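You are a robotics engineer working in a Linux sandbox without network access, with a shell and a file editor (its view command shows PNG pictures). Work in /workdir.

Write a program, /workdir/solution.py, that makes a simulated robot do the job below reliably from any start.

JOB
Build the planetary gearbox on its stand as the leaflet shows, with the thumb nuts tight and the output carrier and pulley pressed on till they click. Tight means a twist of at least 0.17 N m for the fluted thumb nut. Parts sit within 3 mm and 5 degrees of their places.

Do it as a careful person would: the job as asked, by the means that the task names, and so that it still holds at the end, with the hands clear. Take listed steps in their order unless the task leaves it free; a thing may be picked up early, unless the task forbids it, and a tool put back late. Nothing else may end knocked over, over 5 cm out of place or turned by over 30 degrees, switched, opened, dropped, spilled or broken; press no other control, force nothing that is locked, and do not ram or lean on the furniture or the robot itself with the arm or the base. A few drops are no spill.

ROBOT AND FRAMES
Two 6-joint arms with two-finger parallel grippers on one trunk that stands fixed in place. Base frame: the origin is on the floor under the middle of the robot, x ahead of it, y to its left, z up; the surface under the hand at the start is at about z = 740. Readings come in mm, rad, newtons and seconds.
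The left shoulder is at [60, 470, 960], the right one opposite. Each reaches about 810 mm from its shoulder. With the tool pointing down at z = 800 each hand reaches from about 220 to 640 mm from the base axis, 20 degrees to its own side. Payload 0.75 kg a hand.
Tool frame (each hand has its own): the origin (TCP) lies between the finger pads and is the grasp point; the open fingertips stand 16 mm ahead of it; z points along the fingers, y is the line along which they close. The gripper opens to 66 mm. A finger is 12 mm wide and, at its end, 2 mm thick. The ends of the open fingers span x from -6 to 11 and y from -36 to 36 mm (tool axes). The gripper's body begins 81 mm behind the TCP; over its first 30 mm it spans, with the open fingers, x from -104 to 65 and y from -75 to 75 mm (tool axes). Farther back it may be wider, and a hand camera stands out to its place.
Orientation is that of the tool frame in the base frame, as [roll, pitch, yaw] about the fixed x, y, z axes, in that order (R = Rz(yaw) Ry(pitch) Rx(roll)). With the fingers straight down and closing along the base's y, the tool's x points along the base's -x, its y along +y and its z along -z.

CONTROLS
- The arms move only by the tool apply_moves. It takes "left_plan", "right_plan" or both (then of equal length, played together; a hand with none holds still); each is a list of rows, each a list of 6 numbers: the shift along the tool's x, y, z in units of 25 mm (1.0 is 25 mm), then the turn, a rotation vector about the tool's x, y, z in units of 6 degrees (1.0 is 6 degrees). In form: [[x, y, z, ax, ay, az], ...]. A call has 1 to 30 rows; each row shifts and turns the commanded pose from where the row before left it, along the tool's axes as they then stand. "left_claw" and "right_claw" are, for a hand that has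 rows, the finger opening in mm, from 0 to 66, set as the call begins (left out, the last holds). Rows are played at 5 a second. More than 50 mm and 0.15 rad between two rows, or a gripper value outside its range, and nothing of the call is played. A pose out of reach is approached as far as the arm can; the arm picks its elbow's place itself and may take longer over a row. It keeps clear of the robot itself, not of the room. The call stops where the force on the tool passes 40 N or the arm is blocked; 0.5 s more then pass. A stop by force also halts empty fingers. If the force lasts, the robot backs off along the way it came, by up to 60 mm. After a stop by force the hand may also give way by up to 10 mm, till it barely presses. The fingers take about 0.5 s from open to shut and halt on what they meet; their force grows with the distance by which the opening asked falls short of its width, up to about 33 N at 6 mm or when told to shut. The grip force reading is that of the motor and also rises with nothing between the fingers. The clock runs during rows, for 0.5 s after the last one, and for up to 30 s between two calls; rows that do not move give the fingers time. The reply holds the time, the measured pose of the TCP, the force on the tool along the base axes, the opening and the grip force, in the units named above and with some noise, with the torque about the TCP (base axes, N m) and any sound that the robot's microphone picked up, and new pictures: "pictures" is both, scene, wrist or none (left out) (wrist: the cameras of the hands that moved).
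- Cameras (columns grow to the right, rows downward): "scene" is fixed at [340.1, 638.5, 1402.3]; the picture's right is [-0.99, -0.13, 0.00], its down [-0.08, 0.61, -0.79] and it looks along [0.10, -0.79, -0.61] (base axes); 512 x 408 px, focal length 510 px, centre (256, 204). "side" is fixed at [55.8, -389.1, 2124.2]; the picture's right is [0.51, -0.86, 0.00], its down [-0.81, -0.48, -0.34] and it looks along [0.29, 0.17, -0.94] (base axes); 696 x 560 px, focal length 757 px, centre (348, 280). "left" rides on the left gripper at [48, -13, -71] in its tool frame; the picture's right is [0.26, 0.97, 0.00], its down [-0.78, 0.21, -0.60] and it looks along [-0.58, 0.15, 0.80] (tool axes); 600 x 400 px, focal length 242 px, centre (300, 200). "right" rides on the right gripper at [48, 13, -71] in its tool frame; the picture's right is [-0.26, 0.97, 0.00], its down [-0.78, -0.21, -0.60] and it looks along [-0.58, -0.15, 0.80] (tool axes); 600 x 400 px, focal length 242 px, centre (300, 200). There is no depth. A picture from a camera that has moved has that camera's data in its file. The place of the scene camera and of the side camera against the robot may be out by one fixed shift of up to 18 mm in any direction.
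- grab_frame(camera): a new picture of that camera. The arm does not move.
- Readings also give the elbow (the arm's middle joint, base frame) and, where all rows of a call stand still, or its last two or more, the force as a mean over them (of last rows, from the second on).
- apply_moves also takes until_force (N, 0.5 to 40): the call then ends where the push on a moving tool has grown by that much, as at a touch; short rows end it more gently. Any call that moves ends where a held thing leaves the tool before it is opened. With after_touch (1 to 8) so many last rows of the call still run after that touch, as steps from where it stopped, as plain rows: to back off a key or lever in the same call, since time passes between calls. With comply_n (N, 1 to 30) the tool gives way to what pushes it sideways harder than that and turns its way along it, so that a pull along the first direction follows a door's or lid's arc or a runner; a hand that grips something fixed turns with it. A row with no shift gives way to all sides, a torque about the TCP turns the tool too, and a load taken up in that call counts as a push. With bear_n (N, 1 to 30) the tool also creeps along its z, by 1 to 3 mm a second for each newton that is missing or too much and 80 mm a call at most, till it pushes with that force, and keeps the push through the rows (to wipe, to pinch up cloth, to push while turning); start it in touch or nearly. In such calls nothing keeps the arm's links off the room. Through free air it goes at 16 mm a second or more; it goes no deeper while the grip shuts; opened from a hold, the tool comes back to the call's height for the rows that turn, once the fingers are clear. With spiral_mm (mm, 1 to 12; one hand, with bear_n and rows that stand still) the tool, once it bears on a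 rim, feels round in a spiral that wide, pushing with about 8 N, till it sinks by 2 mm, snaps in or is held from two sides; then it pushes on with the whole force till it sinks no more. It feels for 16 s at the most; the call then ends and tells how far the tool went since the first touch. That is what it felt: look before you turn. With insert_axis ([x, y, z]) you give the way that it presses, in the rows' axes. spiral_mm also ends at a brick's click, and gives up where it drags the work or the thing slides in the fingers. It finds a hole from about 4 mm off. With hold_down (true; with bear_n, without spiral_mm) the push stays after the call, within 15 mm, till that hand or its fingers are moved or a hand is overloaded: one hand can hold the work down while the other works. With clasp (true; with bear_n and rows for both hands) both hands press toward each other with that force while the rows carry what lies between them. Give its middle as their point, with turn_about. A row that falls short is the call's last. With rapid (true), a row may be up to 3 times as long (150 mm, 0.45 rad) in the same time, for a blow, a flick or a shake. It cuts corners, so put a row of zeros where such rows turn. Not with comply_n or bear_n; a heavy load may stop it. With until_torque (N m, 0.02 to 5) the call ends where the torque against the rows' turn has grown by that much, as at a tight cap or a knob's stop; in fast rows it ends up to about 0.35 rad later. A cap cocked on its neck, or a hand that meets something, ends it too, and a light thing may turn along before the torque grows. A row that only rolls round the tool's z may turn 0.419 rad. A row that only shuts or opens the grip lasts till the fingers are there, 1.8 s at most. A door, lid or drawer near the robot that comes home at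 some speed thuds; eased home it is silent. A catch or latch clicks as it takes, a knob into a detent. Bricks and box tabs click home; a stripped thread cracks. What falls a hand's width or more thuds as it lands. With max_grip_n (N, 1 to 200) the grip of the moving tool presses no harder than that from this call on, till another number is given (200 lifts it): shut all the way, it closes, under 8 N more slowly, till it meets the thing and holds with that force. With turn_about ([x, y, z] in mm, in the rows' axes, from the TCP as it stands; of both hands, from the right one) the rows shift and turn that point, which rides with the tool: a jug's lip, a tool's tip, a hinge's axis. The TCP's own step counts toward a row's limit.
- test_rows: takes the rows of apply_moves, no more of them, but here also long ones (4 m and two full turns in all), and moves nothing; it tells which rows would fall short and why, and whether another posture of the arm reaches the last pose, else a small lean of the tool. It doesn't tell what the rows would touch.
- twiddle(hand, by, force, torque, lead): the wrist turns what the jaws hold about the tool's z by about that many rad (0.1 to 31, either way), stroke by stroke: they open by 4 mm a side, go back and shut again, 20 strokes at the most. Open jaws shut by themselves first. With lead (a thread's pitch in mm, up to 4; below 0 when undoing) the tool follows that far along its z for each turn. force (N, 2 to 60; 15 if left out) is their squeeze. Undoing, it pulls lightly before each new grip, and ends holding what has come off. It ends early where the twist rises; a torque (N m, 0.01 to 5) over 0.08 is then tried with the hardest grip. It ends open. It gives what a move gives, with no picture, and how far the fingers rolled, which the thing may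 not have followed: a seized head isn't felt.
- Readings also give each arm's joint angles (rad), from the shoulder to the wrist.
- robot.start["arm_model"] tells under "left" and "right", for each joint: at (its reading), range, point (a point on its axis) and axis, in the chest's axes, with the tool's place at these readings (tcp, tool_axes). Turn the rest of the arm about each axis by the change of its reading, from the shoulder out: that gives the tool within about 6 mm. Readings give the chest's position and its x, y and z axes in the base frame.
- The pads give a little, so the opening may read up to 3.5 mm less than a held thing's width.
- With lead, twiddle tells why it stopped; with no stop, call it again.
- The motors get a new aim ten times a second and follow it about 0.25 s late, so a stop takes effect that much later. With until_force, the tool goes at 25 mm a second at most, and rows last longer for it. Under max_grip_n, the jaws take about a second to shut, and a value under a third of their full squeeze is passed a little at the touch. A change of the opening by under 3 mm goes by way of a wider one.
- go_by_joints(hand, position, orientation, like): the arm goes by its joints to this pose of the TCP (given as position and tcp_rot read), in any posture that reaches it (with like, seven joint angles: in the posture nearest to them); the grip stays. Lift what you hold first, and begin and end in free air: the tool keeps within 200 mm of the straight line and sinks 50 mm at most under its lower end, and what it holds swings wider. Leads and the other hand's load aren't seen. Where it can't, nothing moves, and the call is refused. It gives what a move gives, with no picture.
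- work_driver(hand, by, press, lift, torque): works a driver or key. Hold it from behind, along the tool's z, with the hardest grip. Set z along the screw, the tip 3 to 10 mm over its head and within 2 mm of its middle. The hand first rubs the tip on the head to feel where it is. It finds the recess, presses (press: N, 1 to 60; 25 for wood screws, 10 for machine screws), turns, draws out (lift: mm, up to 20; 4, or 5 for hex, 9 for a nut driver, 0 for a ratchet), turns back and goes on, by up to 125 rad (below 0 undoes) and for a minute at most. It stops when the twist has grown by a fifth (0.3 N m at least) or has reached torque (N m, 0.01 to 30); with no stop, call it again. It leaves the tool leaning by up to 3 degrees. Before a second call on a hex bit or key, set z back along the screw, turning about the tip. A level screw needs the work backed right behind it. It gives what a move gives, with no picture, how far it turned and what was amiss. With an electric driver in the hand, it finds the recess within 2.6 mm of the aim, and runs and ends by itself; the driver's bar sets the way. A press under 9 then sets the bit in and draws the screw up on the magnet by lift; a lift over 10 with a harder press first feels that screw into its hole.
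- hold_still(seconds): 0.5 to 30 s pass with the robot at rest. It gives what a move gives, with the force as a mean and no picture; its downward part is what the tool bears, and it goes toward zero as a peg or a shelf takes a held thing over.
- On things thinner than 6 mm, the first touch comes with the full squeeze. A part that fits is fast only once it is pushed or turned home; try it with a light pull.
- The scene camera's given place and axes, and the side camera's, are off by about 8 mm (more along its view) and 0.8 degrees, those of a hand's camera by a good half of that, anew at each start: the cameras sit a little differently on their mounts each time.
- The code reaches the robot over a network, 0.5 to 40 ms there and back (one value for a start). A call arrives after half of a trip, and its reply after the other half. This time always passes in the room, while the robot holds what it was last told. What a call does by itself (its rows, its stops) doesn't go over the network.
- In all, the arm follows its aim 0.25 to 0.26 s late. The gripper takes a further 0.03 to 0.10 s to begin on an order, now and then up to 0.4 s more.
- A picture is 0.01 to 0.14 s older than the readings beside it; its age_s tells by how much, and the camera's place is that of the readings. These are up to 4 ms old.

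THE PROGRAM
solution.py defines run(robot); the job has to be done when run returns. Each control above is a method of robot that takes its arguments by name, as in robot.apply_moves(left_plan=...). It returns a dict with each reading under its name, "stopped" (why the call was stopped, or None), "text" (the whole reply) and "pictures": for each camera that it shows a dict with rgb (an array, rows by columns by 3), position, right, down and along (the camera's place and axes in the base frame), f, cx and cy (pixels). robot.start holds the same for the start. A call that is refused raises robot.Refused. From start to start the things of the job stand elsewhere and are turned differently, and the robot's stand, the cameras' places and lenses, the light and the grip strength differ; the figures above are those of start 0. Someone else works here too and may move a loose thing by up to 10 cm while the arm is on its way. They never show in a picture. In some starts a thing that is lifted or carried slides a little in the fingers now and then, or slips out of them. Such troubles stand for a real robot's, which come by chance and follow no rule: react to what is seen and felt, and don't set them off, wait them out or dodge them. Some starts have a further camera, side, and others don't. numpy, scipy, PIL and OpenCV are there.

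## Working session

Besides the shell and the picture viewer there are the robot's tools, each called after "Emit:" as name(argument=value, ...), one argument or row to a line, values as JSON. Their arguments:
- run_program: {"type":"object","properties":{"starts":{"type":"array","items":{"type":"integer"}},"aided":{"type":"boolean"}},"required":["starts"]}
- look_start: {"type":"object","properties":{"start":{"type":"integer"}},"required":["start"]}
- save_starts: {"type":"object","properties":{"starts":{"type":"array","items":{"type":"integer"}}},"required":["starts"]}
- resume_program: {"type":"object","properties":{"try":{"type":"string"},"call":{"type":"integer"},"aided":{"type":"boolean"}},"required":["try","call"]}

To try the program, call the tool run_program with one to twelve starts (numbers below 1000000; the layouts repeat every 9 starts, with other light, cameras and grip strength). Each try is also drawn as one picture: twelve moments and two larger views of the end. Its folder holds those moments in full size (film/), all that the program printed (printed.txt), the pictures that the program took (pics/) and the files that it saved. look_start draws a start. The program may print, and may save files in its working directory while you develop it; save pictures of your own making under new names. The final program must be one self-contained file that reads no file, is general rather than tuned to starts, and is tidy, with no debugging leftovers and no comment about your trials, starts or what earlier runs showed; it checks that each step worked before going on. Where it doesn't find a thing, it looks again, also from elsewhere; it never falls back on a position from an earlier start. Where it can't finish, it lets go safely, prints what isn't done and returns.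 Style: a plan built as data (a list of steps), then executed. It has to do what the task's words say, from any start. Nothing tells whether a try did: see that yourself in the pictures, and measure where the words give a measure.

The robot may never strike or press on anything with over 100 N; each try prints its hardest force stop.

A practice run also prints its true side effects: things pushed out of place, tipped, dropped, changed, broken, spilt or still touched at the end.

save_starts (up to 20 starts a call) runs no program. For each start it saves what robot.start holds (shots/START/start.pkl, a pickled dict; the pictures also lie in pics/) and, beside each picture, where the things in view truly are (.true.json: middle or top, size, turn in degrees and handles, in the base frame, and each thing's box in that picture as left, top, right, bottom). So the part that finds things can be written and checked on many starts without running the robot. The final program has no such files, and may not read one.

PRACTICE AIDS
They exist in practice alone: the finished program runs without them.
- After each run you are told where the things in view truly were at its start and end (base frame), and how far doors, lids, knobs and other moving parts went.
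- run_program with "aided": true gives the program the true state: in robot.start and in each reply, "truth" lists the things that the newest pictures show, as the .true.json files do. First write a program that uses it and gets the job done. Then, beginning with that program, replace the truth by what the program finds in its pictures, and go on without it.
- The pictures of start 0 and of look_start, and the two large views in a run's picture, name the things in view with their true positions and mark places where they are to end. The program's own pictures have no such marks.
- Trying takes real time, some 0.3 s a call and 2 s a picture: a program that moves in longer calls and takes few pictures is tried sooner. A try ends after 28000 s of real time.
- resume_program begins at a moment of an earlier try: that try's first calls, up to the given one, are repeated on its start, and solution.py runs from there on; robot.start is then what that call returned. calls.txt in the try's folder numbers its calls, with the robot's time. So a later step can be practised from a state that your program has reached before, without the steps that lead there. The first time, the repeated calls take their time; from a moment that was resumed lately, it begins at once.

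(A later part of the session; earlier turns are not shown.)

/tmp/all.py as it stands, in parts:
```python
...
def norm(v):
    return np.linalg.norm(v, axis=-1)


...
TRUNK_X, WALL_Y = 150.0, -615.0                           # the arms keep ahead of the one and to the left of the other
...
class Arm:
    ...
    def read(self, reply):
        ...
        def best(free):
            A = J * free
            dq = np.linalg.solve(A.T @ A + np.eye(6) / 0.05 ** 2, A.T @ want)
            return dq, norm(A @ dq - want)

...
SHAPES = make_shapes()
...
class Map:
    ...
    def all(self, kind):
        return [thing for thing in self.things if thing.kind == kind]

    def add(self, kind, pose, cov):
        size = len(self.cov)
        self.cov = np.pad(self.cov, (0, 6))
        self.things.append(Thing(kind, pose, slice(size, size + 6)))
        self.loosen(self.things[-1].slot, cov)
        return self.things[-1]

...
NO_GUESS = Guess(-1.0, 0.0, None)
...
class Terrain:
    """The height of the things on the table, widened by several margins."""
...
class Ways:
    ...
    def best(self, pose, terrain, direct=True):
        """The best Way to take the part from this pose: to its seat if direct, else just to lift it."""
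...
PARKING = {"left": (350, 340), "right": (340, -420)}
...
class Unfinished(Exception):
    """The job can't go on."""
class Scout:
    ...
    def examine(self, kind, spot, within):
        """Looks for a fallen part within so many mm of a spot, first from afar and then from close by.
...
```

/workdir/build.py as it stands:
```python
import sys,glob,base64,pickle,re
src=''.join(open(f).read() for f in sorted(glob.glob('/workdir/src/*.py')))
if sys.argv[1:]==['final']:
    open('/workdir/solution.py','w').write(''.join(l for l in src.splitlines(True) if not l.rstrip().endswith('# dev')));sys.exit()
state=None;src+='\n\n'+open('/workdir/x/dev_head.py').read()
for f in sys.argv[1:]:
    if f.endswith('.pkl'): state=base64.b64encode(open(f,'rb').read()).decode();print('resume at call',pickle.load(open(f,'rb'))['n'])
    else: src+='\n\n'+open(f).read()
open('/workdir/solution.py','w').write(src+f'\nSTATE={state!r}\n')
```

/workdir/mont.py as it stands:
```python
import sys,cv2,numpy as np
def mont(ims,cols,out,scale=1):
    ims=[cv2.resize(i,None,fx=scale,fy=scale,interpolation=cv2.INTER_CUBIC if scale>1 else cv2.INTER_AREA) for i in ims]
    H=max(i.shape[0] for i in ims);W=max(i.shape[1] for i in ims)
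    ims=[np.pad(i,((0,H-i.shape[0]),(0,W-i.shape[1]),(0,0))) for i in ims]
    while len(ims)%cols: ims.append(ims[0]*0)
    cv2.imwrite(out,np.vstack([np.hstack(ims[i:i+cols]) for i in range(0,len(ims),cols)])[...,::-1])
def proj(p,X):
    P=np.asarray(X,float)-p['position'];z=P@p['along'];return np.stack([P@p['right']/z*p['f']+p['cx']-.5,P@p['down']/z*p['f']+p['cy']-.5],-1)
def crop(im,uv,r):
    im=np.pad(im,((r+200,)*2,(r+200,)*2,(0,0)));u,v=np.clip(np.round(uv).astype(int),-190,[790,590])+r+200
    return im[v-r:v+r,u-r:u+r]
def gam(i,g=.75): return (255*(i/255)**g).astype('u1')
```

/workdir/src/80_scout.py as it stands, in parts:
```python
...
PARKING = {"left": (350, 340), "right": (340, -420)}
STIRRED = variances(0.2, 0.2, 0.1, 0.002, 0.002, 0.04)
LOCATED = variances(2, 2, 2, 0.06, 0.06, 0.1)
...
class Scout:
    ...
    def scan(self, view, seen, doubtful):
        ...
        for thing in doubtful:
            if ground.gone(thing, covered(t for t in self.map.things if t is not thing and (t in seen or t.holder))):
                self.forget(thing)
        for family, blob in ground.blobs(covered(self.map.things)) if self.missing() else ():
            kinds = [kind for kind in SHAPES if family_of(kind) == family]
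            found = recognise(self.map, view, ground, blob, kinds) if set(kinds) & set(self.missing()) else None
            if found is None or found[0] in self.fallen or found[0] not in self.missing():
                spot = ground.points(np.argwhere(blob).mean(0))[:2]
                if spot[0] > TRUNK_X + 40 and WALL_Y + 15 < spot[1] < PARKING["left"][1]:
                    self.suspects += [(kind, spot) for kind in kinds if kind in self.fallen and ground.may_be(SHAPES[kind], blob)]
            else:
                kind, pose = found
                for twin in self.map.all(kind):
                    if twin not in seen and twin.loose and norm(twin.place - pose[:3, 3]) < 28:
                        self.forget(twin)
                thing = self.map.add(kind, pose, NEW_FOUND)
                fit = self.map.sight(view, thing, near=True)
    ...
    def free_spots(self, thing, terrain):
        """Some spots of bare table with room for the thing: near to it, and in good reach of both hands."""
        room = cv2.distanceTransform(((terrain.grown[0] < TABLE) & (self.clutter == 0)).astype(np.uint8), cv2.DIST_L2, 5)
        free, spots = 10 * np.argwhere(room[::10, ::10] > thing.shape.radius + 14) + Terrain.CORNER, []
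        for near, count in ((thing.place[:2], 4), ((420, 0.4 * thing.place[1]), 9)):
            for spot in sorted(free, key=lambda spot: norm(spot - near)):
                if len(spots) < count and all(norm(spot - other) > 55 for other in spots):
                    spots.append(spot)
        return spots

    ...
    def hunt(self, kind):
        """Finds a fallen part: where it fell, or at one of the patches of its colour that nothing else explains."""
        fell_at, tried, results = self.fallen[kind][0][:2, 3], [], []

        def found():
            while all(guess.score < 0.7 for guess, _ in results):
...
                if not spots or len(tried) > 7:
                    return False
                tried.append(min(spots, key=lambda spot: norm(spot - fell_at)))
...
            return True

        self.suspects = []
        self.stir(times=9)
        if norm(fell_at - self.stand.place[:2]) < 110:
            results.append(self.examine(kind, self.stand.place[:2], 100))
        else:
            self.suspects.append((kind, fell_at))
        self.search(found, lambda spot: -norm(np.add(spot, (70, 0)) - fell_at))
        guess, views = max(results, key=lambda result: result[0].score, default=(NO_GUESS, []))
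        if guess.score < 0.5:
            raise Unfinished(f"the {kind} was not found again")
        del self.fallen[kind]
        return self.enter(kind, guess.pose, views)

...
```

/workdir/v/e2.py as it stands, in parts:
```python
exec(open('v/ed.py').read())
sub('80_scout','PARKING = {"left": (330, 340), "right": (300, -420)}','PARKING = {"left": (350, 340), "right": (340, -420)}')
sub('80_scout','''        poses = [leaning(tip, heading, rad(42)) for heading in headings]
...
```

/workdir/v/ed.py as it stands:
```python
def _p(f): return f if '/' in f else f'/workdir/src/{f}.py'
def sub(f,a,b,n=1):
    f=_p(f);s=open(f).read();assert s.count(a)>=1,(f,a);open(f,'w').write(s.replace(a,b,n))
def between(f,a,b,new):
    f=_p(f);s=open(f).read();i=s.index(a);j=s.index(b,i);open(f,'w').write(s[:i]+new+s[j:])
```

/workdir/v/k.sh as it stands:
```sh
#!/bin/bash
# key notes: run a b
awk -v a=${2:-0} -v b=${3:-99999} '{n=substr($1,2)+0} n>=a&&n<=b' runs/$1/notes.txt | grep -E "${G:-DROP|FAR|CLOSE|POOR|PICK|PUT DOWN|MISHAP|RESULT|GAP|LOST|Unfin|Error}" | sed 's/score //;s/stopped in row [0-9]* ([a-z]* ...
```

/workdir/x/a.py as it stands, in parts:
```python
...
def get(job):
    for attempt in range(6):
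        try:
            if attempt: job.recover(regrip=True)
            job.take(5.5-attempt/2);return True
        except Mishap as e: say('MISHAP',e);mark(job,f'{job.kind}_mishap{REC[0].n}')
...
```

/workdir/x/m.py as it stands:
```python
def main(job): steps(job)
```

```bash
cd /workdir && cat > v/e3.py <<'E'
exec(open('v/ed.py').read())
sub('80_scout','''if spot[0] > TRUNK_X + 40 and WALL_Y + 15 < spot[1] < PARKING["left"][1]:''','''if ((WORK_AREA[0] < spot) & (spot < WORK_AREA[1])).all():''')
sub('80_scout','''STIRRED =''','''WORK_AREA = (TRUNK_X + 50, WALL_Y + 15), (780, 320)
STIRRED =''')
between('80_scout','''        def found():
            while all(''','''        self.suspects = []
        self.stir''','''        def best():
            """The best score so far, against what these cameras usually give."""
            return max((guess.score for guess, _ in results), default=0) / np.mean([arm.usual_share for arm in self.arms])

        def found():
            while best() < 1.04:
                spots = [spot for k, spot in self.suspects if k == kind and all(norm(spot - other) > 25 for other in tried)]
                if not spots or len(tried) > 9:
                    break
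                tried.append(min(spots, key=lambda spot: norm(spot - fell_at)))
                results.append(self.examine(kind, tried[-1], 42 + SHAPES[kind].radius / 2))
            return best() > 0.88

''')
sub('80_scout','''        guess, views = max(results, key=lambda result: result[0].score, default=(NO_GUESS, []))
        if guess.score < 0.5:
            raise Unfinished(f"the {kind} was not found again")
''','''        if best() < 0.72:
            raise Unfinished(f"the {kind} was not found again")
        guess, views = max(results, key=lambda result: result[0].score)
''')
sub('80_scout','''        free, spots = 10 * np.argwhere(room[::10, ::10] > thing.shape.radius + 14) + Terrain.CORNER, []
''','''        free, spots = 10 * np.argwhere(room[::10, ::10] > thing.shape.radius + 14) + Terrain.CORNER, []
        free = free[((free > np.add(WORK_AREA[0], (150, 130))) & (free < np.subtract(WORK_AREA[1], 90))).all(1)]
''')
E
./py v/e3.py; ./py build.py x/m.py; cat notes.sh
```

```text
#!/bin/bash
# notes.sh [run] : the notes of the newest (or given) run
d=$(ls -d /workdir/runs/${1}* | tail -1); echo $d; cat $d/notes.txt
```

Emit:
run_program(
  starts=[3,27,28,29,30,31,32,33,34,35,36,37],
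  aided=true,
)

```text
start 3: the program ran to its end; ended at 2425 s after 1552 calls; force stops 0; side effects: none; picture: runs/037_start3/film.png
truly, at the start (base frame, mm): sun gear middle [505.0, -155.0, 749.0], turned -81.0 degrees; bare stepper motor middle [487.0, 75.0, 771.0], turned -92.0 degrees; ring gear housing middle [680.0, 121.0, 751.0], turned -76.0 degrees; pinned planet carrier middle [424.0, 165.0, 755.0], turned -106.0 degrees; bearing bridge middle [684.0, -98.0, 758.0], turned -108.0 degrees; sealed bearing middle [703.0, -248.0, 744.0], turned -57.0 degrees; spacer collar middle [600.0, -416.0, 744.0], turned -52.0 degrees; planet gear middle [383.0, -115.0, 749.0], turned 40.0 degrees; planet gear middle [379.0, -266.0, 749.0], turned 111.0 degrees; planet gear middle [468.0, -73.0, 749.0], turned -7.0 degrees; planet gear middle [473.0, -205.0, 749.0], turned 101.0 degrees; output carrier middle [590.0, -305.0, 765.0], turned -68.0 degrees; belt pulley middle [437.0, -263.0, 748.0], turned -107.0 degrees; fluted thumb nut middle [674.0, -320.0, 748.0], turned -79.0 degrees; fluted thumb nut middle [723.0, -402.0, 748.0], turned -67.0 degrees; fluted thumb nut middle [533.0, -434.0, 748.0], turned -119.0 degrees
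truly, at the end (base frame, mm): sun gear middle [585.0, -39.0, 804.0], turned -149.0 degrees; bare stepper motor middle [585.0, -40.0, 777.0], turned -90.0 degrees; ring gear housing middle [591.0, -40.0, 795.0], turned -90.0 degrees; pinned planet carrier middle [585.0, -40.0, 805.0], turned 180.0 degrees; bearing bridge middle [598.0, -40.0, 823.0], turned -90.0 degrees; sealed bearing middle [585.0, -40.0, 839.0], turned -38.0 degrees; spacer collar middle [585.0, -40.0, 847.0], turned -79.0 degrees; planet gear middle [585.0, -64.0, 804.0], turned 72.0 degrees; planet gear middle [561.0, -40.0, 804.0], turned 104.0 degrees; planet gear middle [609.0, -40.0, 804.0], turned -46.0 degrees; planet gear middle [585.0, -15.0, 804.0], turned 166.0 degrees; output carrier middle [585.0, -40.0, 839.0], turned 0.0 degrees; belt pulley middle [585.0, -40.0, 860.0], turned -111.0 degrees; fluted thumb nut middle [635.0, -40.0, 839.0], turned -28.0 degrees; fluted thumb nut middle [560.0, 4.0, 839.0], turned -63.0 degrees; fluted thumb nut middle [560.0, -83.0, 839.0], turned -42.0 degrees
ALL DONE

start 27: the program ran to its end; ended at 2316 s after 1346 calls; force stops 0; side effects: none; picture: runs/037_start27/film.png
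truly, at the start (base frame, mm): sun gear middle [351.0, -125.0, 749.0], turned -113.0 degrees; bare stepper motor middle [408.0, -50.0, 771.0], turned -55.0 degrees; ring gear housing middle [639.0, 43.0, 751.0], turned -88.0 degrees; pinned planet carrier middle [616.0, 197.0, 755.0], turned -69.0 degrees; bearing bridge middle [654.0, -227.0, 758.0], turned -88.0 degrees; sealed bearing middle [575.0, -262.0, 744.0], turned -115.0 degrees; spacer collar middle [474.0, -424.0, 744.0], turned -96.0 degrees; planet gear middle [453.0, -200.0, 749.0], turned 68.0 degrees; planet gear middle [440.0, -275.0, 749.0], turned 150.0 degrees; planet gear middle [450.0, -138.0, 749.0], turned 18.0 degrees; planet gear middle [548.0, -204.0, 749.0], turned 87.0 degrees; output carrier middle [557.0, -354.0, 765.0], turned -91.0 degrees; belt pulley middle [342.0, -339.0, 748.0], turned -108.0 degrees; fluted thumb nut middle [633.0, -425.0, 748.0], turned -78.0 degrees; fluted thumb nut middle [706.0, -447.0, 748.0], turned -114.0 degrees; fluted thumb nut middle [435.0, -505.0, 748.0], turned -64.0 degrees
truly, at the end (base frame, mm): sun gear middle [535.0, -90.0, 804.0], turned -116.0 degrees; bare stepper motor middle [535.0, -90.0, 777.0], turned 180.0 degrees; ring gear housing middle [531.0, -84.0, 795.0], turned 30.0 degrees; pinned planet carrier middle [535.0, -90.0, 805.0], turned -89.0 degrees; bearing bridge middle [548.0, -90.0, 823.0], turned -90.0 degrees; sealed bearing middle [536.0, -89.0, 839.0], turned -114.0 degrees; spacer collar middle [536.0, -89.0, 847.0], turned -77.0 degrees; planet gear middle [536.0, -113.0, 804.0], turned 102.0 degrees; planet gear middle [512.0, -90.0, 804.0], turned 135.0 degrees; planet gear middle [559.0, -89.0, 804.0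], turned 12.0 degrees; planet gear middle [535.0, -66.0, 804.0], turned 105.0 degrees; output carrier middle [535.0, -90.0, 839.0], turned -89.0 degrees; belt pulley middle [535.0, -90.0, 860.0], turned -111.0 degrees; fluted thumb nut middle [585.0, -90.0, 839.0], turned -66.0 degrees; fluted thumb nut middle [510.0, -47.0, 839.0], turned -65.0 degrees; fluted thumb nut middle [510.0, -133.0, 839.0], turned 7.0 degrees
ALL DONE

start 28: the program ran to its end; ended at 2339 s after 1526 calls; force stops 0; side effects: none; picture: runs/037_start28/film.png
truly, at the start (base frame, mm): sun gear middle [466.0, -68.0, 749.0], turned -94.0 degrees; bare stepper motor middle [391.0, 6.0, 771.0], turned -89.0 degrees; ring gear housing middle [695.0, 153.0, 751.0], turned -89.0 degrees; pinned planet carrier middle [466.0, 134.0, 755.0], turned -54.0 degrees; bearing bridge middle [657.0, -192.0, 758.0], turned -79.0 degrees; sealed bearing middle [733.0, -299.0, 744.0], turned -114.0 degrees; spacer collar middle [619.0, -384.0, 744.0], turned -124.0 degrees; planet gear middle [470.0, -131.0, 749.0], turned 84.0 degrees; planet gear middle [384.0, -215.0, 749.0], turned 109.0 degrees; planet gear middle [558.0, -133.0, 749.0], turned 38.0 degrees; planet gear middle [527.0, -227.0, 749.0], turned 108.0 degrees; output carrier middle [633.0, -305.0, 765.0], turned -61.0 degrees; belt pulley middle [494.0, -365.0, 748.0], turned -61.0 degrees; fluted thumb nut middle [747.0, -395.0, 748.0], turned -66.0 degrees; fluted thumb nut middle [628.0, -449.0, 748.0], turned -123.0 degrees; fluted thumb nut middle [443.0, -391.0, 748.0], turned -114.0 degrees
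truly, at the end (base frame, mm): sun gear middle [585.0, -40.0, 804.0], turned 174.0 degrees; bare stepper motor middle [585.0, -40.0, 777.0], turned -180.0 degrees; ring gear housing middle [592.0, -40.0, 795.0], turned -90.0 degrees; pinned planet carrier middle [585.0, -40.0, 805.0], turned -91.0 degrees; bearing bridge middle [597.0, -40.0, 823.0], turned -90.0 degrees; sealed bearing middle [585.0, -40.0, 839.0], turned -113.0 degrees; spacer collar middle [585.0, -41.0, 847.0], turned -104.0 degrees; planet gear middle [585.0, -17.0, 804.0], turned 138.0 degrees; planet gear middle [561.0, -40.0, 804.0], turned 110.0 degrees; planet gear middle [609.0, -41.0, 804.0], turned -12.0 degrees; planet gear middle [584.0, -64.0, 804.0], turned 169.0 degrees; output carrier middle [585.0, -40.0, 839.0], turned -1.0 degrees; belt pulley middle [585.0, -40.0, 860.0], turned 13.0 degrees; fluted thumb nut middle [560.0, 3.0, 839.0], turned -9.0 degrees; fluted thumb nut middle [560.0, -83.0, 839.0], turned -68.0 degrees; fluted thumb nut middle [635.0, -40.0, 839.0], turned -131.0 degrees
ALL DONE

start 29: the program ran to its end; ended at 2667 s after 1600 calls; force stops 0; side effects: none; picture: runs/037_start29/film.png
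truly, at the start (base frame, mm): sun gear middle [438.0, -141.0, 749.0], turned -70.0 degrees; bare stepper motor middle [526.0, 107.0, 771.0], turned -113.0 degrees; ring gear housing middle [655.0, 83.0, 751.0], turned -95.0 degrees; pinned planet carrier middle [429.0, 160.0, 755.0], turned -75.0 degrees; bearing bridge middle [688.0, -173.0, 758.0], turned -95.0 degrees; sealed bearing middle [684.0, -326.0, 744.0], turned -104.0 degrees; spacer collar middle [614.0, -384.0, 744.0], turned -105.0 degrees; planet gear middle [397.0, -201.0, 749.0], turned 76.0 degrees; planet gear middle [502.0, -222.0, 749.0], turned 137.0 degrees; planet gear middle [492.0, -123.0, 749.0], turned 47.0 degrees; planet gear middle [603.0, -184.0, 749.0], turned 72.0 degrees; output carrier middle [595.0, -302.0, 765.0], turned -56.0 degrees; belt pulley middle [430.0, -365.0, 748.0], turned -122.0 degrees; fluted thumb nut middle [718.0, -396.0, 748.0], turned -96.0 degrees; fluted thumb nut middle [616.0, -469.0, 748.0], turned -59.0 degrees; fluted thumb nut middle [565.0, -412.0, 748.0], turned -119.0 degrees
truly, at the end (base frame, mm): sun gear middle [585.0, -40.0, 804.0], turned -95.0 degrees; bare stepper motor middle [585.0, -40.0, 777.0], turned -90.0 degrees; ring gear housing middle [581.0, -46.0, 795.0], turned 150.0 degrees; pinned planet carrier middle [585.0, -40.0, 805.0], turned -91.0 degrees; bearing bridge middle [597.0, -40.0, 823.0], turned -90.0 degrees; sealed bearing middle [584.0, -40.0, 839.0], turned -56.0 degrees; spacer collar middle [585.0, -40.0, 847.0], turned -126.0 degrees; planet gear middle [561.0, -39.0, 804.0], turned 18.0 degrees; planet gear middle [584.0, -64.0, 804.0], turned -165.0 degrees; planet gear middle [609.0, -40.0, 804.0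], turned 16.0 degrees; planet gear middle [585.0, -16.0, 804.0], turned 137.0 degrees; output carrier middle [585.0, -40.0, 839.0], turned -91.0 degrees; belt pulley middle [585.0, -40.0, 860.0], turned -99.0 degrees; fluted thumb nut middle [560.0, 3.0, 839.0], turned -85.0 degrees; fluted thumb nut middle [560.0, -83.0, 839.0], turned 10.0 degrees; fluted thumb nut middle [635.0, -40.0, 839.0], turned -110.0 degrees
ALL DONE

start 30: the program ran to its end; ended at 2490 s after 1600 calls; force stops 0; side effects: none; picture: runs/037_start30/film.png
truly, at the start (base frame, mm): sun gear middle [505.0, -155.0, 749.0], turned -81.0 degrees; bare stepper motor middle [487.0, 75.0, 771.0], turned -92.0 degrees; ring gear housing middle [680.0, 121.0, 751.0], turned -76.0 degrees; pinned planet carrier middle [424.0, 164.0, 755.0], turned -106.0 degrees; bearing bridge middle [684.0, -98.0, 758.0], turned -108.0 degrees; sealed bearing middle [703.0, -248.0, 744.0], turned -57.0 degrees; spacer collar middle [599.0, -416.0, 744.0], turned -52.0 degrees; planet gear middle [383.0, -115.0, 749.0], turned 40.0 degrees; planet gear middle [378.0, -266.0, 749.0], turned 111.0 degrees; planet gear middle [468.0, -73.0, 749.0], turned -7.0 degrees; planet gear middle [473.0, -205.0, 749.0], turned 101.0 degrees; output carrier middle [590.0, -306.0, 765.0], turned -68.0 degrees; belt pulley middle [437.0, -263.0, 748.0], turned -107.0 degrees; fluted thumb nut middle [674.0, -320.0, 748.0], turned -79.0 degrees; fluted thumb nut middle [723.0, -403.0, 748.0], turned -67.0 degrees; fluted thumb nut middle [533.0, -435.0, 748.0], turned -119.0 degrees
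truly, at the end (base frame, mm): sun gear middle [585.0, -40.0, 804.0], turned -156.0 degrees; bare stepper motor middle [585.0, -40.0, 777.0], turned -90.0 degrees; ring gear housing middle [592.0, -40.0, 795.0], turned -90.0 degrees; pinned planet carrier middle [585.0, -40.0, 805.0], turned 179.0 degrees; bearing bridge middle [597.0, -40.0, 823.0], turned -90.0 degrees; sealed bearing middle [585.0, -40.0, 839.0], turned -22.0 degrees; spacer collar middle [585.0, -39.0, 847.0], turned -34.0 degrees; planet gear middle [584.0, -63.0, 804.0], turned 76.0 degrees; planet gear middle [561.0, -39.0, 804.0], turned 139.0 degrees; planet gear middle [609.0, -40.0, 804.0], turned -43.0 degrees; planet gear middle [586.0, -16.0, 804.0], turned 79.0 degrees; output carrier middle [585.0, -40.0, 839.0], turned -91.0 degrees; belt pulley middle [585.0, -40.0, 860.0], turned -111.0 degrees; fluted thumb nut middle [635.0, -40.0, 839.0], turned -21.0 degrees; fluted thumb nut middle [560.0, 3.0, 839.0], turned -112.0 degrees; fluted thumb nut middle [560.0, -83.0, 839.0], turned -162.0 degrees
ALL DONE

start 31: the program ran to its end; ended at 2773 s after 1706 calls; force stops 0; side effects: none; picture: runs/037_start31/film.png
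truly, at the start (base frame, mm): sun gear middle [505.0, -64.0, 749.0], turned -104.0 degrees; bare stepper motor middle [480.0, 69.0, 771.0], turned -103.0 degrees; ring gear housing middle [659.0, 117.0, 751.0], turned -94.0 degrees; pinned planet carrier middle [430.0, 209.0, 755.0], turned -92.0 degrees; bearing bridge middle [658.0, -197.0, 758.0], turned -96.0 degrees; sealed bearing middle [696.0, -285.0, 744.0], turned -91.0 degrees; spacer collar middle [589.0, -415.0, 744.0], turned -75.0 degrees; planet gear middle [444.0, -208.0, 749.0], turned 103.0 degrees; planet gear middle [483.0, -315.0, 749.0], turned 122.0 degrees; planet gear middle [498.0, -175.0, 749.0], turned 32.0 degrees; planet gear middle [441.0, -128.0, 749.0], turned 100.0 degrees; output carrier middle [585.0, -305.0, 765.0], turned -60.0 degrees; belt pulley middle [418.0, -347.0, 748.0], turned -111.0 degrees; fluted thumb nut middle [715.0, -377.0, 748.0], turned -79.0 degrees; fluted thumb nut middle [598.0, -468.0, 748.0], turned -84.0 degrees; fluted thumb nut middle [467.0, -428.0, 748.0], turned -69.0 degrees
truly, at the end (base frame, mm): bare stepper motor middle [585.0, -40.0, 777.0], turned -180.0 degrees; ring gear housing middle [593.0, -40.0, 795.0], turned -90.0 degrees; pinned planet carrier middle [585.0, -40.0, 805.0], turned 2.0 degrees; bearing bridge middle [597.0, -40.0, 823.0], turned -90.0 degrees; sealed bearing middle [585.0, -40.0, 839.0], turned 157.0 degrees; spacer collar middle [585.0, -40.0, 847.0], turned -97.0 degrees; planet gear middle [584.0, -16.0, 804.0], turned 161.0 degrees; planet gear middle [561.0, -40.0, 804.0], turned 131.0 degrees; planet gear middle [609.0, -39.0, 804.0], turned 14.0 degrees; planet gear middle [586.0, -64.0, 804.0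], turned 75.0 degrees; output carrier middle [585.0, -40.0, 839.0], turned -88.0 degrees; belt pulley middle [585.0, -40.0, 860.0], turned -97.0 degrees; fluted thumb nut middle [635.0, -40.0, 839.0], turned -28.0 degrees; fluted thumb nut middle [560.0, -83.0, 839.0], turned -85.0 degrees; fluted thumb nut middle [560.0, 3.0, 839.0], turned -108.0 degrees; silicone spacer middle [510.0, 355.0, 749.0], turned -90.0 degrees
ALL DONE

start 32: the program ran to its end; ended at 3163 s after 1810 calls; force stops 0; side effects: none; picture: runs/037_start32/film.png
truly, at the start (base frame, mm): sun gear middle [501.0, -97.0, 749.0], turned -72.0 degrees; bare stepper motor middle [444.0, 21.0, 771.0], turned -74.0 degrees; ring gear housing middle [654.0, 131.0, 751.0], turned -105.0 degrees; pinned planet carrier middle [519.0, 227.0, 755.0], turned -92.0 degrees; bearing bridge middle [686.0, -221.0, 758.0], turned -100.0 degrees; sealed bearing middle [661.0, -320.0, 744.0], turned -79.0 degrees; spacer collar middle [498.0, -313.0, 744.0], turned -68.0 degrees; planet gear middle [448.0, -152.0, 749.0], turned 94.0 degrees; planet gear middle [504.0, -259.0, 749.0], turned 102.0 degrees; planet gear middle [504.0, -160.0, 749.0], turned 55.0 degrees; planet gear middle [587.0, -192.0, 749.0], turned 42.0 degrees; output carrier middle [585.0, -305.0, 765.0], turned -60.0 degrees; belt pulley middle [446.0, -273.0, 748.0], turned -55.0 degrees; fluted thumb nut middle [699.0, -382.0, 748.0], turned -63.0 degrees; fluted thumb nut middle [510.0, -397.0, 748.0], turned -126.0 degrees; fluted thumb nut middle [455.0, -382.0, 748.0], turned -51.0 degrees
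truly, at the end (base frame, mm): sun gear middle [585.0, -40.0, 804.0], turned -90.0 degrees; bare stepper motor middle [585.0, -40.0, 777.0], turned -90.0 degrees; ring gear housing middle [592.0, -40.0, 795.0], turned -90.0 degrees; pinned planet carrier middle [585.0, -40.0, 805.0], turned 180.0 degrees; bearing bridge middle [598.0, -40.0, 823.0], turned -90.0 degrees; sealed bearing middle [585.0, -40.0, 839.0], turned -59.0 degrees; spacer collar middle [461.0, -345.0, 744.0], turned -5.0 degrees; planet gear middle [585.0, -63.0, 804.0], turned 134.0 degrees; planet gear middle [562.0, -39.0, 804.0], turned 46.0 degrees; planet gear middle [610.0, -40.0, 804.0], turned 43.0 degrees; planet gear middle [586.0, -16.0, 804.0], turned 106.0 degrees; output carrier middle [585.0, -40.0, 839.0], turned -90.0 degrees; belt pulley middle [446.0, -273.0, 748.0], turned -55.0 degrees; fluted thumb nut middle [635.0, -40.0, 839.0], turned -127.0 degrees; fluted thumb nut middle [560.0, 3.0, 839.0], turned -166.0 degrees; fluted thumb nut middle [560.0, -83.0, 839.0], turned 52.0 degrees
UNFINISHED the collar was not found again

start 33: the program ran to its end; ended at 2667 s after 1647 calls; force stops 0; side effects: none; picture: runs/037_start33/film.png
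truly, at the start (base frame, mm): sun gear middle [507.0, -106.0, 749.0], turned -104.0 degrees; bare stepper motor middle [463.0, 24.0, 771.0], turned -116.0 degrees; ring gear housing middle [689.0, 139.0, 751.0], turned -103.0 degrees; pinned planet carrier middle [455.0, 138.0, 755.0], turned -66.0 degrees; bearing bridge middle [675.0, -137.0, 758.0], turned -114.0 degrees; sealed bearing middle [703.0, -294.0, 744.0], turned -60.0 degrees; spacer collar middle [497.0, -250.0, 744.0], turned -55.0 degrees; planet gear middle [435.0, -224.0, 749.0], turned 85.0 degrees; planet gear middle [481.0, -296.0, 749.0], turned 166.0 degrees; planet gear middle [558.0, -169.0, 749.0], turned 29.0 degrees; planet gear middle [452.0, -134.0, 749.0], turned 103.0 degrees; output carrier middle [585.0, -305.0, 765.0], turned -60.0 degrees; belt pulley middle [408.0, -292.0, 748.0], turned -56.0 degrees; fluted thumb nut middle [758.0, -291.0, 748.0], turned -109.0 degrees; fluted thumb nut middle [671.0, -362.0, 748.0], turned -84.0 degrees; fluted thumb nut middle [572.0, -390.0, 748.0], turned -60.0 degrees
truly, at the end (base frame, mm): sun gear middle [585.0, -40.0, 804.0], turned -119.0 degrees; bare stepper motor middle [585.0, -40.0, 777.0], turned -90.0 degrees; ring gear housing middle [592.0, -40.0, 795.0], turned -89.0 degrees; pinned planet carrier middle [585.0, -40.0, 805.0], turned -91.0 degrees; bearing bridge middle [597.0, -40.0, 823.0], turned -90.0 degrees; sealed bearing middle [584.0, -40.0, 839.0], turned -71.0 degrees; spacer collar middle [585.0, -40.0, 847.0], turned -58.0 degrees; planet gear middle [585.0, -64.0, 804.0], turned 104.0 degrees; planet gear middle [561.0, -40.0, 804.0], turned 107.0 degrees; planet gear middle [609.0, -40.0, 804.0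], turned 42.0 degrees; planet gear middle [585.0, -16.0, 804.0], turned 74.0 degrees; output carrier middle [585.0, -40.0, 839.0], turned -91.0 degrees; belt pulley middle [585.0, -40.0, 860.0], turned 21.0 degrees; fluted thumb nut middle [635.0, -40.0, 839.0], turned -74.0 degrees; fluted thumb nut middle [560.0, 3.0, 839.0], turned -108.0 degrees; fluted thumb nut middle [560.0, -83.0, 839.0], turned 11.0 degrees
ALL DONE

start 34: the program ran to its end; ended at 2935 s after 1784 calls; force stops 0; side effects: none; picture: runs/037_start34/film.png
truly, at the start (base frame, mm): sun gear middle [441.0, -136.0, 749.0], turned -93.0 degrees; bare stepper motor middle [411.0, -2.0, 771.0], turned -62.0 degrees; ring gear housing middle [657.0, 91.0, 751.0], turned -85.0 degrees; pinned planet carrier middle [499.0, 187.0, 755.0], turned -101.0 degrees; bearing bridge middle [679.0, -167.0, 758.0], turned -113.0 degrees; sealed bearing middle [708.0, -278.0, 744.0], turned -63.0 degrees; spacer collar middle [599.0, -412.0, 744.0], turned -96.0 degrees; planet gear middle [471.0, -212.0, 749.0], turned 80.0 degrees; planet gear middle [469.0, -284.0, 749.0], turned 158.0 degrees; planet gear middle [482.0, -64.0, 749.0], turned -15.0 degrees; planet gear middle [586.0, -163.0, 749.0], turned 103.0 degrees; output carrier middle [579.0, -299.0, 765.0], turned -88.0 degrees; belt pulley middle [467.0, -370.0, 748.0], turned -109.0 degrees; fluted thumb nut middle [737.0, -401.0, 748.0], turned -117.0 degrees; fluted thumb nut middle [657.0, -384.0, 748.0], turned -110.0 degrees; fluted thumb nut middle [560.0, -394.0, 748.0], turned -100.0 degrees
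truly, at the end (base frame, mm): sun gear middle [585.0, -40.0, 804.0], turned -164.0 degrees; bare stepper motor middle [585.0, -40.0, 777.0], turned -90.0 degrees; ring gear housing middle [592.0, -40.0, 795.0], turned -90.0 degrees; pinned planet carrier middle [585.0, -40.0, 805.0], turned -175.0 degrees; bearing bridge middle [597.0, -40.0, 823.0], turned -90.0 degrees; sealed bearing middle [585.0, -40.0, 839.0], turned -83.0 degrees; spacer collar middle [585.0, -40.0, 847.0], turned -78.0 degrees; planet gear middle [586.0, -64.0, 804.0], turned 127.0 degrees; planet gear middle [561.0, -42.0, 804.0], turned 65.0 degrees; planet gear middle [609.0, -38.0, 804.0], turned -52.0 degrees; planet gear middle [583.0, -16.0, 804.0], turned 158.0 degrees; output carrier middle [585.0, -40.0, 839.0], turned -175.0 degrees; belt pulley middle [585.0, -40.0, 860.0], turned -93.0 degrees; fluted thumb nut middle [560.0, 3.0, 839.0], turned -98.0 degrees; fluted thumb nut middle [560.0, -83.0, 839.0], turned -153.0 degrees; fluted thumb nut middle [635.0, -40.0, 839.0], turned 17.0 degrees
ALL DONE

start 35: the program ran to its end; ended at 2510 s after 1580 calls; force stops 0; side effects: none; picture: runs/037_start35/film.png
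truly, at the start (base frame, mm): sun gear middle [466.0, -81.0, 749.0], turned -116.0 degrees; bare stepper motor middle [436.0, 22.0, 771.0], turned -110.0 degrees; ring gear housing middle [630.0, 79.0, 751.0], turned -88.0 degrees; pinned planet carrier middle [561.0, 208.0, 755.0], turned -43.0 degrees; bearing bridge middle [674.0, -162.0, 758.0], turned -100.0 degrees; sealed bearing middle [686.0, -329.0, 744.0], turned -63.0 degrees; spacer collar middle [514.0, -340.0, 744.0], turned -117.0 degrees; planet gear middle [404.0, -187.0, 749.0], turned 40.0 degrees; planet gear middle [441.0, -251.0, 749.0], turned 113.0 degrees; planet gear middle [544.0, -118.0, 749.0], turned 22.0 degrees; planet gear middle [478.0, -153.0, 749.0], turned 88.0 degrees; output carrier middle [597.0, -301.0, 765.0], turned -53.0 degrees; belt pulley middle [416.0, -310.0, 748.0], turned -114.0 degrees; fluted thumb nut middle [700.0, -259.0, 748.0], turned -64.0 degrees; fluted thumb nut middle [743.0, -353.0, 748.0], turned -86.0 degrees; fluted thumb nut middle [475.0, -411.0, 748.0], turned -106.0 degrees
truly, at the end (base frame, mm): bare stepper motor middle [585.0, -40.0, 777.0], turned 180.0 degrees; ring gear housing middle [592.0, -40.0, 795.0], turned -90.0 degrees; pinned planet carrier middle [585.0, -39.0, 805.0], turned -2.0 degrees; bearing bridge middle [597.0, -40.0, 823.0], turned -90.0 degrees; sealed bearing middle [585.0, -40.0, 839.0], turned 8.0 degrees; spacer collar middle [585.0, -40.0, 847.0], turned -47.0 degrees; planet gear middle [584.0, -63.0, 804.0], turned 74.0 degrees; planet gear middle [561.0, -39.0, 804.0], turned 48.0 degrees; planet gear middle [609.0, -40.0, 804.0], turned 76.0 degrees; planet gear middle [586.0, -16.0, 804.0], turned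 140.0 degrees; output carrier middle [585.0, -39.0, 839.0], turned -2.0 degrees; belt pulley middle [585.0, -39.0, 860.0], turned -108.0 degrees; fluted thumb nut middle [635.0, -40.0, 839.0], turned -69.0 degrees; fluted thumb nut middle [560.0, 4.0, 839.0], turned -110.0 degrees; fluted thumb nut middle [560.0, -83.0, 839.0], turned -156.0 degrees; silicone spacer middle [510.0, 355.0, 749.0], turned -90.0 degrees
ALL DONE

start 36: the program ran to its end; ended at 2557 s after 1420 calls; force stops 0; side effects: none; picture: runs/037_start36/film.png
truly, at the start (base frame, mm): sun gear middle [351.0, -125.0, 749.0], turned -113.0 degrees; bare stepper motor middle [408.0, -50.0, 771.0], turned -55.0 degrees; ring gear housing middle [639.0, 43.0, 751.0], turned -88.0 degrees; pinned planet carrier middle [616.0, 197.0, 755.0], turned -69.0 degrees; bearing bridge middle [654.0, -227.0, 758.0], turned -88.0 degrees; sealed bearing middle [575.0, -262.0, 744.0], turned -115.0 degrees; spacer collar middle [474.0, -424.0, 744.0], turned -96.0 degrees; planet gear middle [453.0, -200.0, 749.0], turned 68.0 degrees; planet gear middle [440.0, -275.0, 749.0], turned 150.0 degrees; planet gear middle [450.0, -138.0, 749.0], turned 18.0 degrees; planet gear middle [548.0, -204.0, 749.0], turned 87.0 degrees; output carrier middle [557.0, -354.0, 765.0], turned -91.0 degrees; belt pulley middle [342.0, -339.0, 748.0], turned -108.0 degrees; fluted thumb nut middle [633.0, -425.0, 748.0], turned -78.0 degrees; fluted thumb nut middle [706.0, -447.0, 748.0], turned -114.0 degrees; fluted thumb nut middle [435.0, -505.0, 748.0], turned -64.0 degrees
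truly, at the end (base frame, mm): sun gear middle [535.0, -90.0, 804.0], turned -118.0 degrees; bare stepper motor middle [535.0, -90.0, 777.0], turned -90.0 degrees; ring gear housing middle [542.0, -90.0, 795.0], turned -90.0 degrees; pinned planet carrier middle [535.0, -90.0, 805.0], turned -89.0 degrees; bearing bridge middle [548.0, -90.0, 823.0], turned -90.0 degrees; sealed bearing middle [535.0, -90.0, 839.0], turned -136.0 degrees; spacer collar middle [536.0, -90.0, 847.0], turned -75.0 degrees; planet gear middle [536.0, -114.0, 804.0], turned 104.0 degrees; planet gear middle [512.0, -90.0, 804.0], turned 45.0 degrees; planet gear middle [559.0, -90.0, 804.0], turned 15.0 degrees; planet gear middle [535.0, -66.0, 804.0], turned 105.0 degrees; output carrier middle [535.0, -90.0, 839.0], turned -89.0 degrees; belt pulley middle [535.0, -90.0, 860.0], turned -100.0 degrees; fluted thumb nut middle [585.0, -90.0, 839.0], turned -62.0 degrees; fluted thumb nut middle [510.0, -47.0, 839.0], turned -82.0 degrees; fluted thumb nut middle [510.0, -133.0, 839.0], turned 55.0 degrees
ALL DONE

start 37: the program ran to its end; ended at 2326 s after 1461 calls; force stops 0; side effects: none; picture: runs/037_start37/film.png
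truly, at the start (base frame, mm): sun gear middle [466.0, -68.0, 749.0], turned -94.0 degrees; bare stepper motor middle [391.0, 6.0, 771.0], turned -89.0 degrees; ring gear housing middle [695.0, 153.0, 751.0], turned -89.0 degrees; pinned planet carrier middle [466.0, 134.0, 755.0], turned -54.0 degrees; bearing bridge middle [657.0, -192.0, 758.0], turned -79.0 degrees; sealed bearing middle [733.0, -299.0, 744.0], turned -114.0 degrees; spacer collar middle [619.0, -384.0, 744.0], turned -124.0 degrees; planet gear middle [470.0, -131.0, 749.0], turned 84.0 degrees; planet gear middle [384.0, -215.0, 749.0], turned 109.0 degrees; planet gear middle [558.0, -133.0, 749.0], turned 38.0 degrees; planet gear middle [527.0, -227.0, 749.0], turned 108.0 degrees; output carrier middle [633.0, -305.0, 765.0], turned -61.0 degrees; belt pulley middle [494.0, -365.0, 748.0], turned -61.0 degrees; fluted thumb nut middle [747.0, -395.0, 748.0], turned -66.0 degrees; fluted thumb nut middle [628.0, -449.0, 748.0], turned -123.0 degrees; fluted thumb nut middle [443.0, -391.0, 748.0], turned -114.0 degrees
truly, at the end (base frame, mm): sun gear middle [585.0, -40.0, 804.0], turned -101.0 degrees; bare stepper motor middle [585.0, -40.0, 777.0], turned 180.0 degrees; ring gear housing middle [592.0, -40.0, 795.0], turned -90.0 degrees; pinned planet carrier middle [585.0, -40.0, 805.0], turned -94.0 degrees; bearing bridge middle [597.0, -41.0, 823.0], turned -90.0 degrees; sealed bearing middle [585.0, -40.0, 839.0], turned -66.0 degrees; spacer collar middle [585.0, -40.0, 847.0], turned -158.0 degrees; planet gear middle [587.0, -16.0, 804.0], turned 140.0 degrees; planet gear middle [561.0, -39.0, 804.0], turned 50.0 degrees; planet gear middle [609.0, -42.0, 804.0],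 turned 20.0 degrees; planet gear middle [584.0, -64.0, 804.0], turned 171.0 degrees; output carrier middle [585.0, -40.0, 839.0], turned -94.0 degrees; belt pulley middle [585.0, -40.0, 860.0], turned 12.0 degrees; fluted thumb nut middle [560.0, 3.0, 839.0], turned -54.0 degrees; fluted thumb nut middle [560.0, -83.0, 839.0], turned -131.0 degrees; fluted thumb nut middle [635.0, -40.0, 839.0], turned -117.0 degrees
ALL DONE
```

```bash
cd /workdir; for s in 3 27 28 29 30 31 32 33 34 35 36 37; do echo "== $s: $(grep -E 'MISHAP|BEND|POOR' runs/037_start$s/notes.txt | sed 's/MISHAP it //;s/MISHAP//' | cut -c1-46 | tr '\n' '|' | cut -c1-420)"; done; grep -h BEND runs/037_start*/notes.txt | cut -c1-300
```

```text
== 3: [1] BEND -1.124 0.418 0.894 0.001 1.838 -1.120|[288] was not where it had been seen|
== 27: [77] POOR 2.8 12.2 11.4|[1300] was not where it had been seen|
== 28: [903] was not where it had been seen|
== 29: [27] POOR -0.8 12.4 10.1|[130] POOR 4.9 12.2 11.5|
== 30: [1426] has slipped out of the fingers|
== 31: [285] was not where it had been seen|[1431] did not stay where it was put|[1526] did not stay where it was put|
== 32: [61] has slipped out of the fingers|[137] POOR 3.1 12.4 11.6|[431] was not where it had been seen|[623] POOR 3.8 12.4 9.9|[1704] has slipped out of the fingers|
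== 33: [76] POOR 3.2 12.1 11.5|
== 34: [1] BEND -1.017 0.495 0.969 0.000 1.695 -1.013|[81] POOR 0.6 12.1 11.5|[564] was not where it had been seen|[1511] would not go in|[1588] would not go in|
== 35: [57] was not where it had been seen|[65] was not where it had been seen|[1523] was not where it had been seen|
== 36: [46] has slipped out of the fingers|[129] has slipped out of the fingers|[157] POOR 2.9 12.2 11.4|[512] was not where it had been seen|
== 37: 
[1] BEND -1.124 0.418 0.894 0.001 1.838 -1.120 got -1.124 0.910 0.033 0.001 2.212 -1.118 clock: 1.5
[1] BEND -1.017 0.495 0.969 0.000 1.695 -1.013 got -1.017 0.531 0.968 0.001 1.699 -1.012 clock: 1.5
```

```bash
cd /workdir && G="DROP|FAR|CLOSE|POOR|PICK|PUT DOWN|MISHAP|RESULT|GAP|LOST|Unfin|forget|found|MARK" v/k.sh 037_start32 1500 | head -50; grep -h TIGHT runs/037_start*/notes.txt | cut -d' ' -f3- | tr '\n' ';'
```

```text
[1624] MARK nut2_tighten
[1624] PICK bearing right 37.2 38.0 roll -0.1 25.5 42.5 12.8
[1643] MARK bearing0_picked
[1688] MARK bearing0_fit
[1688] PICK collar right 47.5 38.0 roll 0.0 16.8 33.8 10.4
[1703] MARK collar0_picked
[1704] MISHAP it has slipped out of the fingers
[1704] MARK collar0_mishap0
[1704] LOST at 521.0 -285.5 908.3
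[1704] forget collar 521.0 -285.5 908.3
[1715] FAR collar 521 -285 -4.80/0.10 at 520 -297 911 tilt 82 truth 495 -312 877 tilt 6
[1725] FAR collar 470 -339 0.22/0.36 at 467 -349 744 tilt 0 truth 461 -345 744 tilt 180
[1808] Unfinished the collar was not found again
0.28 0.00;0.28 0.16;0.28 0.59;0.42 0.39;0.27 0.13;0.34 0.14;0.29 -0.05;0.35 -0.26;0.29 0.45;0.28 0.43;0.28 -0.02;0.28 0.22;0.30 -0.13;0.33 -0.29;0.39 0.14;0.27 0.04;0.29 -0.13;0.27 0.11;0.28 0.56;0.33 -0.15;0.30 -0.20;0.30 0.09;0.30 -0.44;0.27 0.10;0.27 -0.03;0.31 -0.10;0.28 0.07;0.27 0.49;0.29 -0.17;0.32 0.23;0.27 0.26;0.32 0.12;0.28 0.54;0.31 0.43;0.32 0.10;0.33 0.38;
```

```bash
cd /workdir && head -12 runs/037_start3/notes.txt | cut -c1-200; sed -n '/^\[1704\]/,/^\[1740\]/p' runs/037_start32/notes.txt | cut -c1-170 | head -24; cat v/pics.py | head -30; sed -n '60,100p' dev.py
```

```text
[1] BEND -1.124 0.418 0.894 0.001 1.838 -1.120 got -1.124 0.910 0.033 0.001 2.212 -1.118 clock: 1.5
left_position: [282.0, 6.6, 1073.0]
left_tcp_rot: [3.129, -0.005, 3.137]
left_contact_force: [2.4, -3.2, 4.0]
left_torque: [-0.07, -0.03, 0.02]
left_finger_gap: 66.1
left_gripper_force: 0.2
left_joint angles: [1.124, 0.911, 0.0, 0.033, 0.0, 2.211, 1.117]
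left_elbow: [178.1, 223.1, 1097.0]
[6] look right jit 0.0 0.0 0.0
[6] found stand 581.0 -19.9 740.0 2.8 0.71
[8] look right sta:0.69/1.3 jit -0.1 -0.0 -0.0
[1704] HEARD thud
[1704] STOP right stopped in row 3 (right hand): the held thing left the tool; the commanded pose is now the measured one [] 0.20 0.23 1.89 0.71 0.63 2.00
[1704] MISHAP it has slipped out of the fingers
[1704] MARK collar0_mishap0
[1704] LOST at 521.0 -285.5 908.3
[1704] forget collar 521.0 -285.5 908.3
[1706] look right sta:0.64/1.0 rin:0.41/2.0 pla:0.53/1.5 pla:0.49/1.3 nut:0.59/1.2 pul:0.47/1.8 jit 0.0 -0.2 -0.1
[1708] look right sta:0.60/0.8 pul:0.48/1.8 jit -0.2 0.1 -0.1
[1708] VIEW right 536 -303 905 -48 46
[1710] look right sta:0.59/1.1 bri:0.57/1.2 rin:0.49/2.0 out:0.50/1.4 nut:0.39/2.3 nut:0.61/2.0 pul:0.52/1.4 jit -0.0 0.2 -0.2
[1710] VIEW right 423 -177 905 -48 46
[1713] look right pul:0.49/0.9 jit 0.1 -0.0 0.0
[1713] VIEW right 608 -414 905 57 18
[1715] look right sta:0.65/1.3 bri:0.55/2.1 rin:0.45/3.1 pla:0.67/1.0 pla:0.58/1.6 nut:0.50/5.1 pul:0.52/2.4 jit 0.1 -0.2 0.4
[1715] VIEW right 579 -194 905 57 18
[1715] FAR collar 521 -285 score -4.80/0.10 at 520 -297 911 tilt 82 truth 495 -312 877 tilt 6
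[1718] look right pul:0.41/3.2 jit -0.1 0.5 -0.0
[1718] VIEW right 484 -357 905 -52 46
[1720] look right sta:0.63/1.2 bri:0.46/1.6 rin:0.50/2.1 out:0.62/1.0 pla:0.64/0.9 pla:0.51/0.5 nut:0.48/1.6 nut:0.57/0.9 jit 0.1 0.1 -0.2
[1720] VIEW right 546 -202 905 -52 32
[1723] look right pul:0.50/1.0 jit -0.1 -0.0 -0.0
[1723] VIEW right 478 -495 905 26 18
[1725] look right pul:0.51/2.0 jit 0.3 0.0 -0.0
[1725] VIEW right 612 -404 905 88 18
import sys
exec(open('dev.py').read())
def picfiles(d,off=0):
    L=pickle.load(open(f'{d}/log.pkl','rb'))
    fs=sorted((f for f in glob.glob(d+'/pics/*.png') if not os.path.basename(f).startswith('000_')),key=lambda f:int(os.path.basename(f).split('_')[0]))
    ns=[n+1+off for n,(k,kw,o) in enumerate(L) if 'pictures' in kw]
    return dict(zip(ns,fs)),L
def view_at(job,P,L,n):
    k,kw,o=L[n-1];h='left' if 'left_plan' in kw else 'right';a=job.arms[h=='right']
    o['pictures'][h]['rgb']=np.ascontiguousarray(cv2.imread(P[n])[...,::-1]);a.read(o);return View(a)
if __name__=='__main__':
    ims=[]
    for a in sys.argv[1:]:
        run,ns=a.split(':');d=sorted(glob.glob(f'runs/{run}*'))[-1];P,L=picfiles(d,int(os.environ.get('OFF',0)))
        for n in ns.split(','):
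            n=min(P,key=lambda m:abs(m-int(n)));im=gam(cv2.imread(P[n])[...,::-1]).copy();cv2.putText(im,f'{run} {n}',(5,20),0,.6,(255,0,255),2);ims.append(im)
    mont(ims,int(os.environ.get('C',3)),'v/a.png',float(os.environ.get('S',.85)))
    return out
def prepared(c):
    job=Builder(Fake(c['L'][0][2]));set_state(job,pickle.load(open(f"{c['d']}/state_{c['mark']}.pkl",'rb')))
    for t in job.map.things:
        if t.built_in and t is not job.stand: job.map.shake(t,variances(1,1,.1,.002,.002,.08))
    V=[]
    for n in c['views']:
        v=view_at(job,c['P'],c['L'],n);job.study(v);V.append(v)
    return job,V
class _A:
    def __init__(s,e,u): s.e=e;s.usual_share=u
    def eye(s): return s.e
def samples(f='v/drops035.pkl'):
    S=pickle.load(open(f,'rb'))
    for s in S:
        V=[]
        for x in s['views']:
            v=View.__new__(View);v.rgb,v.pose,v.q,v.gap,v.f,v.centre,v.tone,e,u=x;v.arm=_A(e,u);v._strength=None;V.append(v)
        s['views']=V;m=Map.__new__(Map);m.things=[];s['map']=m
        for k,T,b in s['things']: t=Thing(k,T,None);t.built_in=b;m.things.append(t)
    return S
```

```bash
cd /workdir && cat > v/t13.py <<'E'
from dev import *
L=pickle.load(open('runs/037_start3/log.pkl','rb'))
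print(L[0][1]);print([l for l in L[0][2]['text'].split('\n') if not l.startswith(('left_','right_','chest'))][:6])
for n,(k,kw,o) in enumerate(L[:24]):
    if 'left_plan' in kw or n==0: print(n+1,k,len(kw.get('left_plan',[])),o['left_joint angles'],o['left_position'],o['stopped'],o['clock'])
L=pickle.load(open('runs/037_start34/log.pkl','rb'))
print([l for l in L[0][2]['text'].split('\n') if not l.startswith(('left_','right_','chest'))][:6])
E
./py v/t13.py | cut -c1-260; ./py v/pics.py 037_start32:1718,1723,1725
```

```text
{'hand': 'left', 'position': [260.9811681200643, 50.65621232342056, 1087.0198192933335], 'like': [1.1242789700661397, 0.4177567279962175, 0.0, 0.8939673651169407, -0.0007543735939223937, 1.838162468134601, 1.1196563467532825], 'orientation': [3.133810659633544
['clock: 1.5']
1 go_by_joints 0 [1.124, 0.911, 0.0, 0.033, 0.0, 2.211, 1.117] [282.0, 6.6, 1073.0] None 1.5
2 apply_moves 23 [0.92, 0.253, 0.0, 1.45, -0.606, 1.304, -0.319] [427.2, 169.4, 1031.7] None 6.7
3 apply_moves 23 [0.761, -0.288, 0.0, 2.576, -1.096, 0.585, -1.45] [337.7, 340.4, 919.9] None 11.8
16 apply_moves 16 [1.11, 0.677, 0.0, 1.223, -0.744, 0.908, -1.847] [420.8, -17.4, 910.0] None 47.0
17 apply_moves 2 [1.11, 0.679, 0.0, 1.22, -0.744, 0.909, -1.847] [421.1, -17.8, 910.1] None 47.9
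18 apply_moves 3 [0.93, 0.789, 0.0, 1.03, -0.675, 0.958, -1.93] [515.8, 29.3, 903.4] None 49.4
19 apply_moves 2 [0.93, 0.791, 0.0, 1.026, -0.674, 0.958, -1.932] [515.8, 28.8, 903.8] None 50.3
20 apply_moves 25 [0.579, 0.792, 0.0, 1.016, -2.429, -0.974, -1.199] [525.3, 36.7, 910.1] None 56.2
21 apply_moves 2 [0.579, 0.791, 0.0, 1.016, -2.429, -0.974, -1.199] [525.3, 36.7, 910.3] None 57.1
22 apply_moves 5 [0.6, 0.541, 0.0, 1.468, -2.314, -0.845, -1.403] [455.2, 65.6, 912.1] None 58.8
23 apply_moves 2 [0.6, 0.539, 0.0, 1.471, -2.313, -0.843, -1.403] [454.8, 65.9, 911.3] None 59.7
24 apply_moves 20 [0.754, -0.278, 0.0, 2.576, -1.075, 0.565, -1.459] [336.8, 339.2, 915.4] None 81.4
['clock: 1.5']
```

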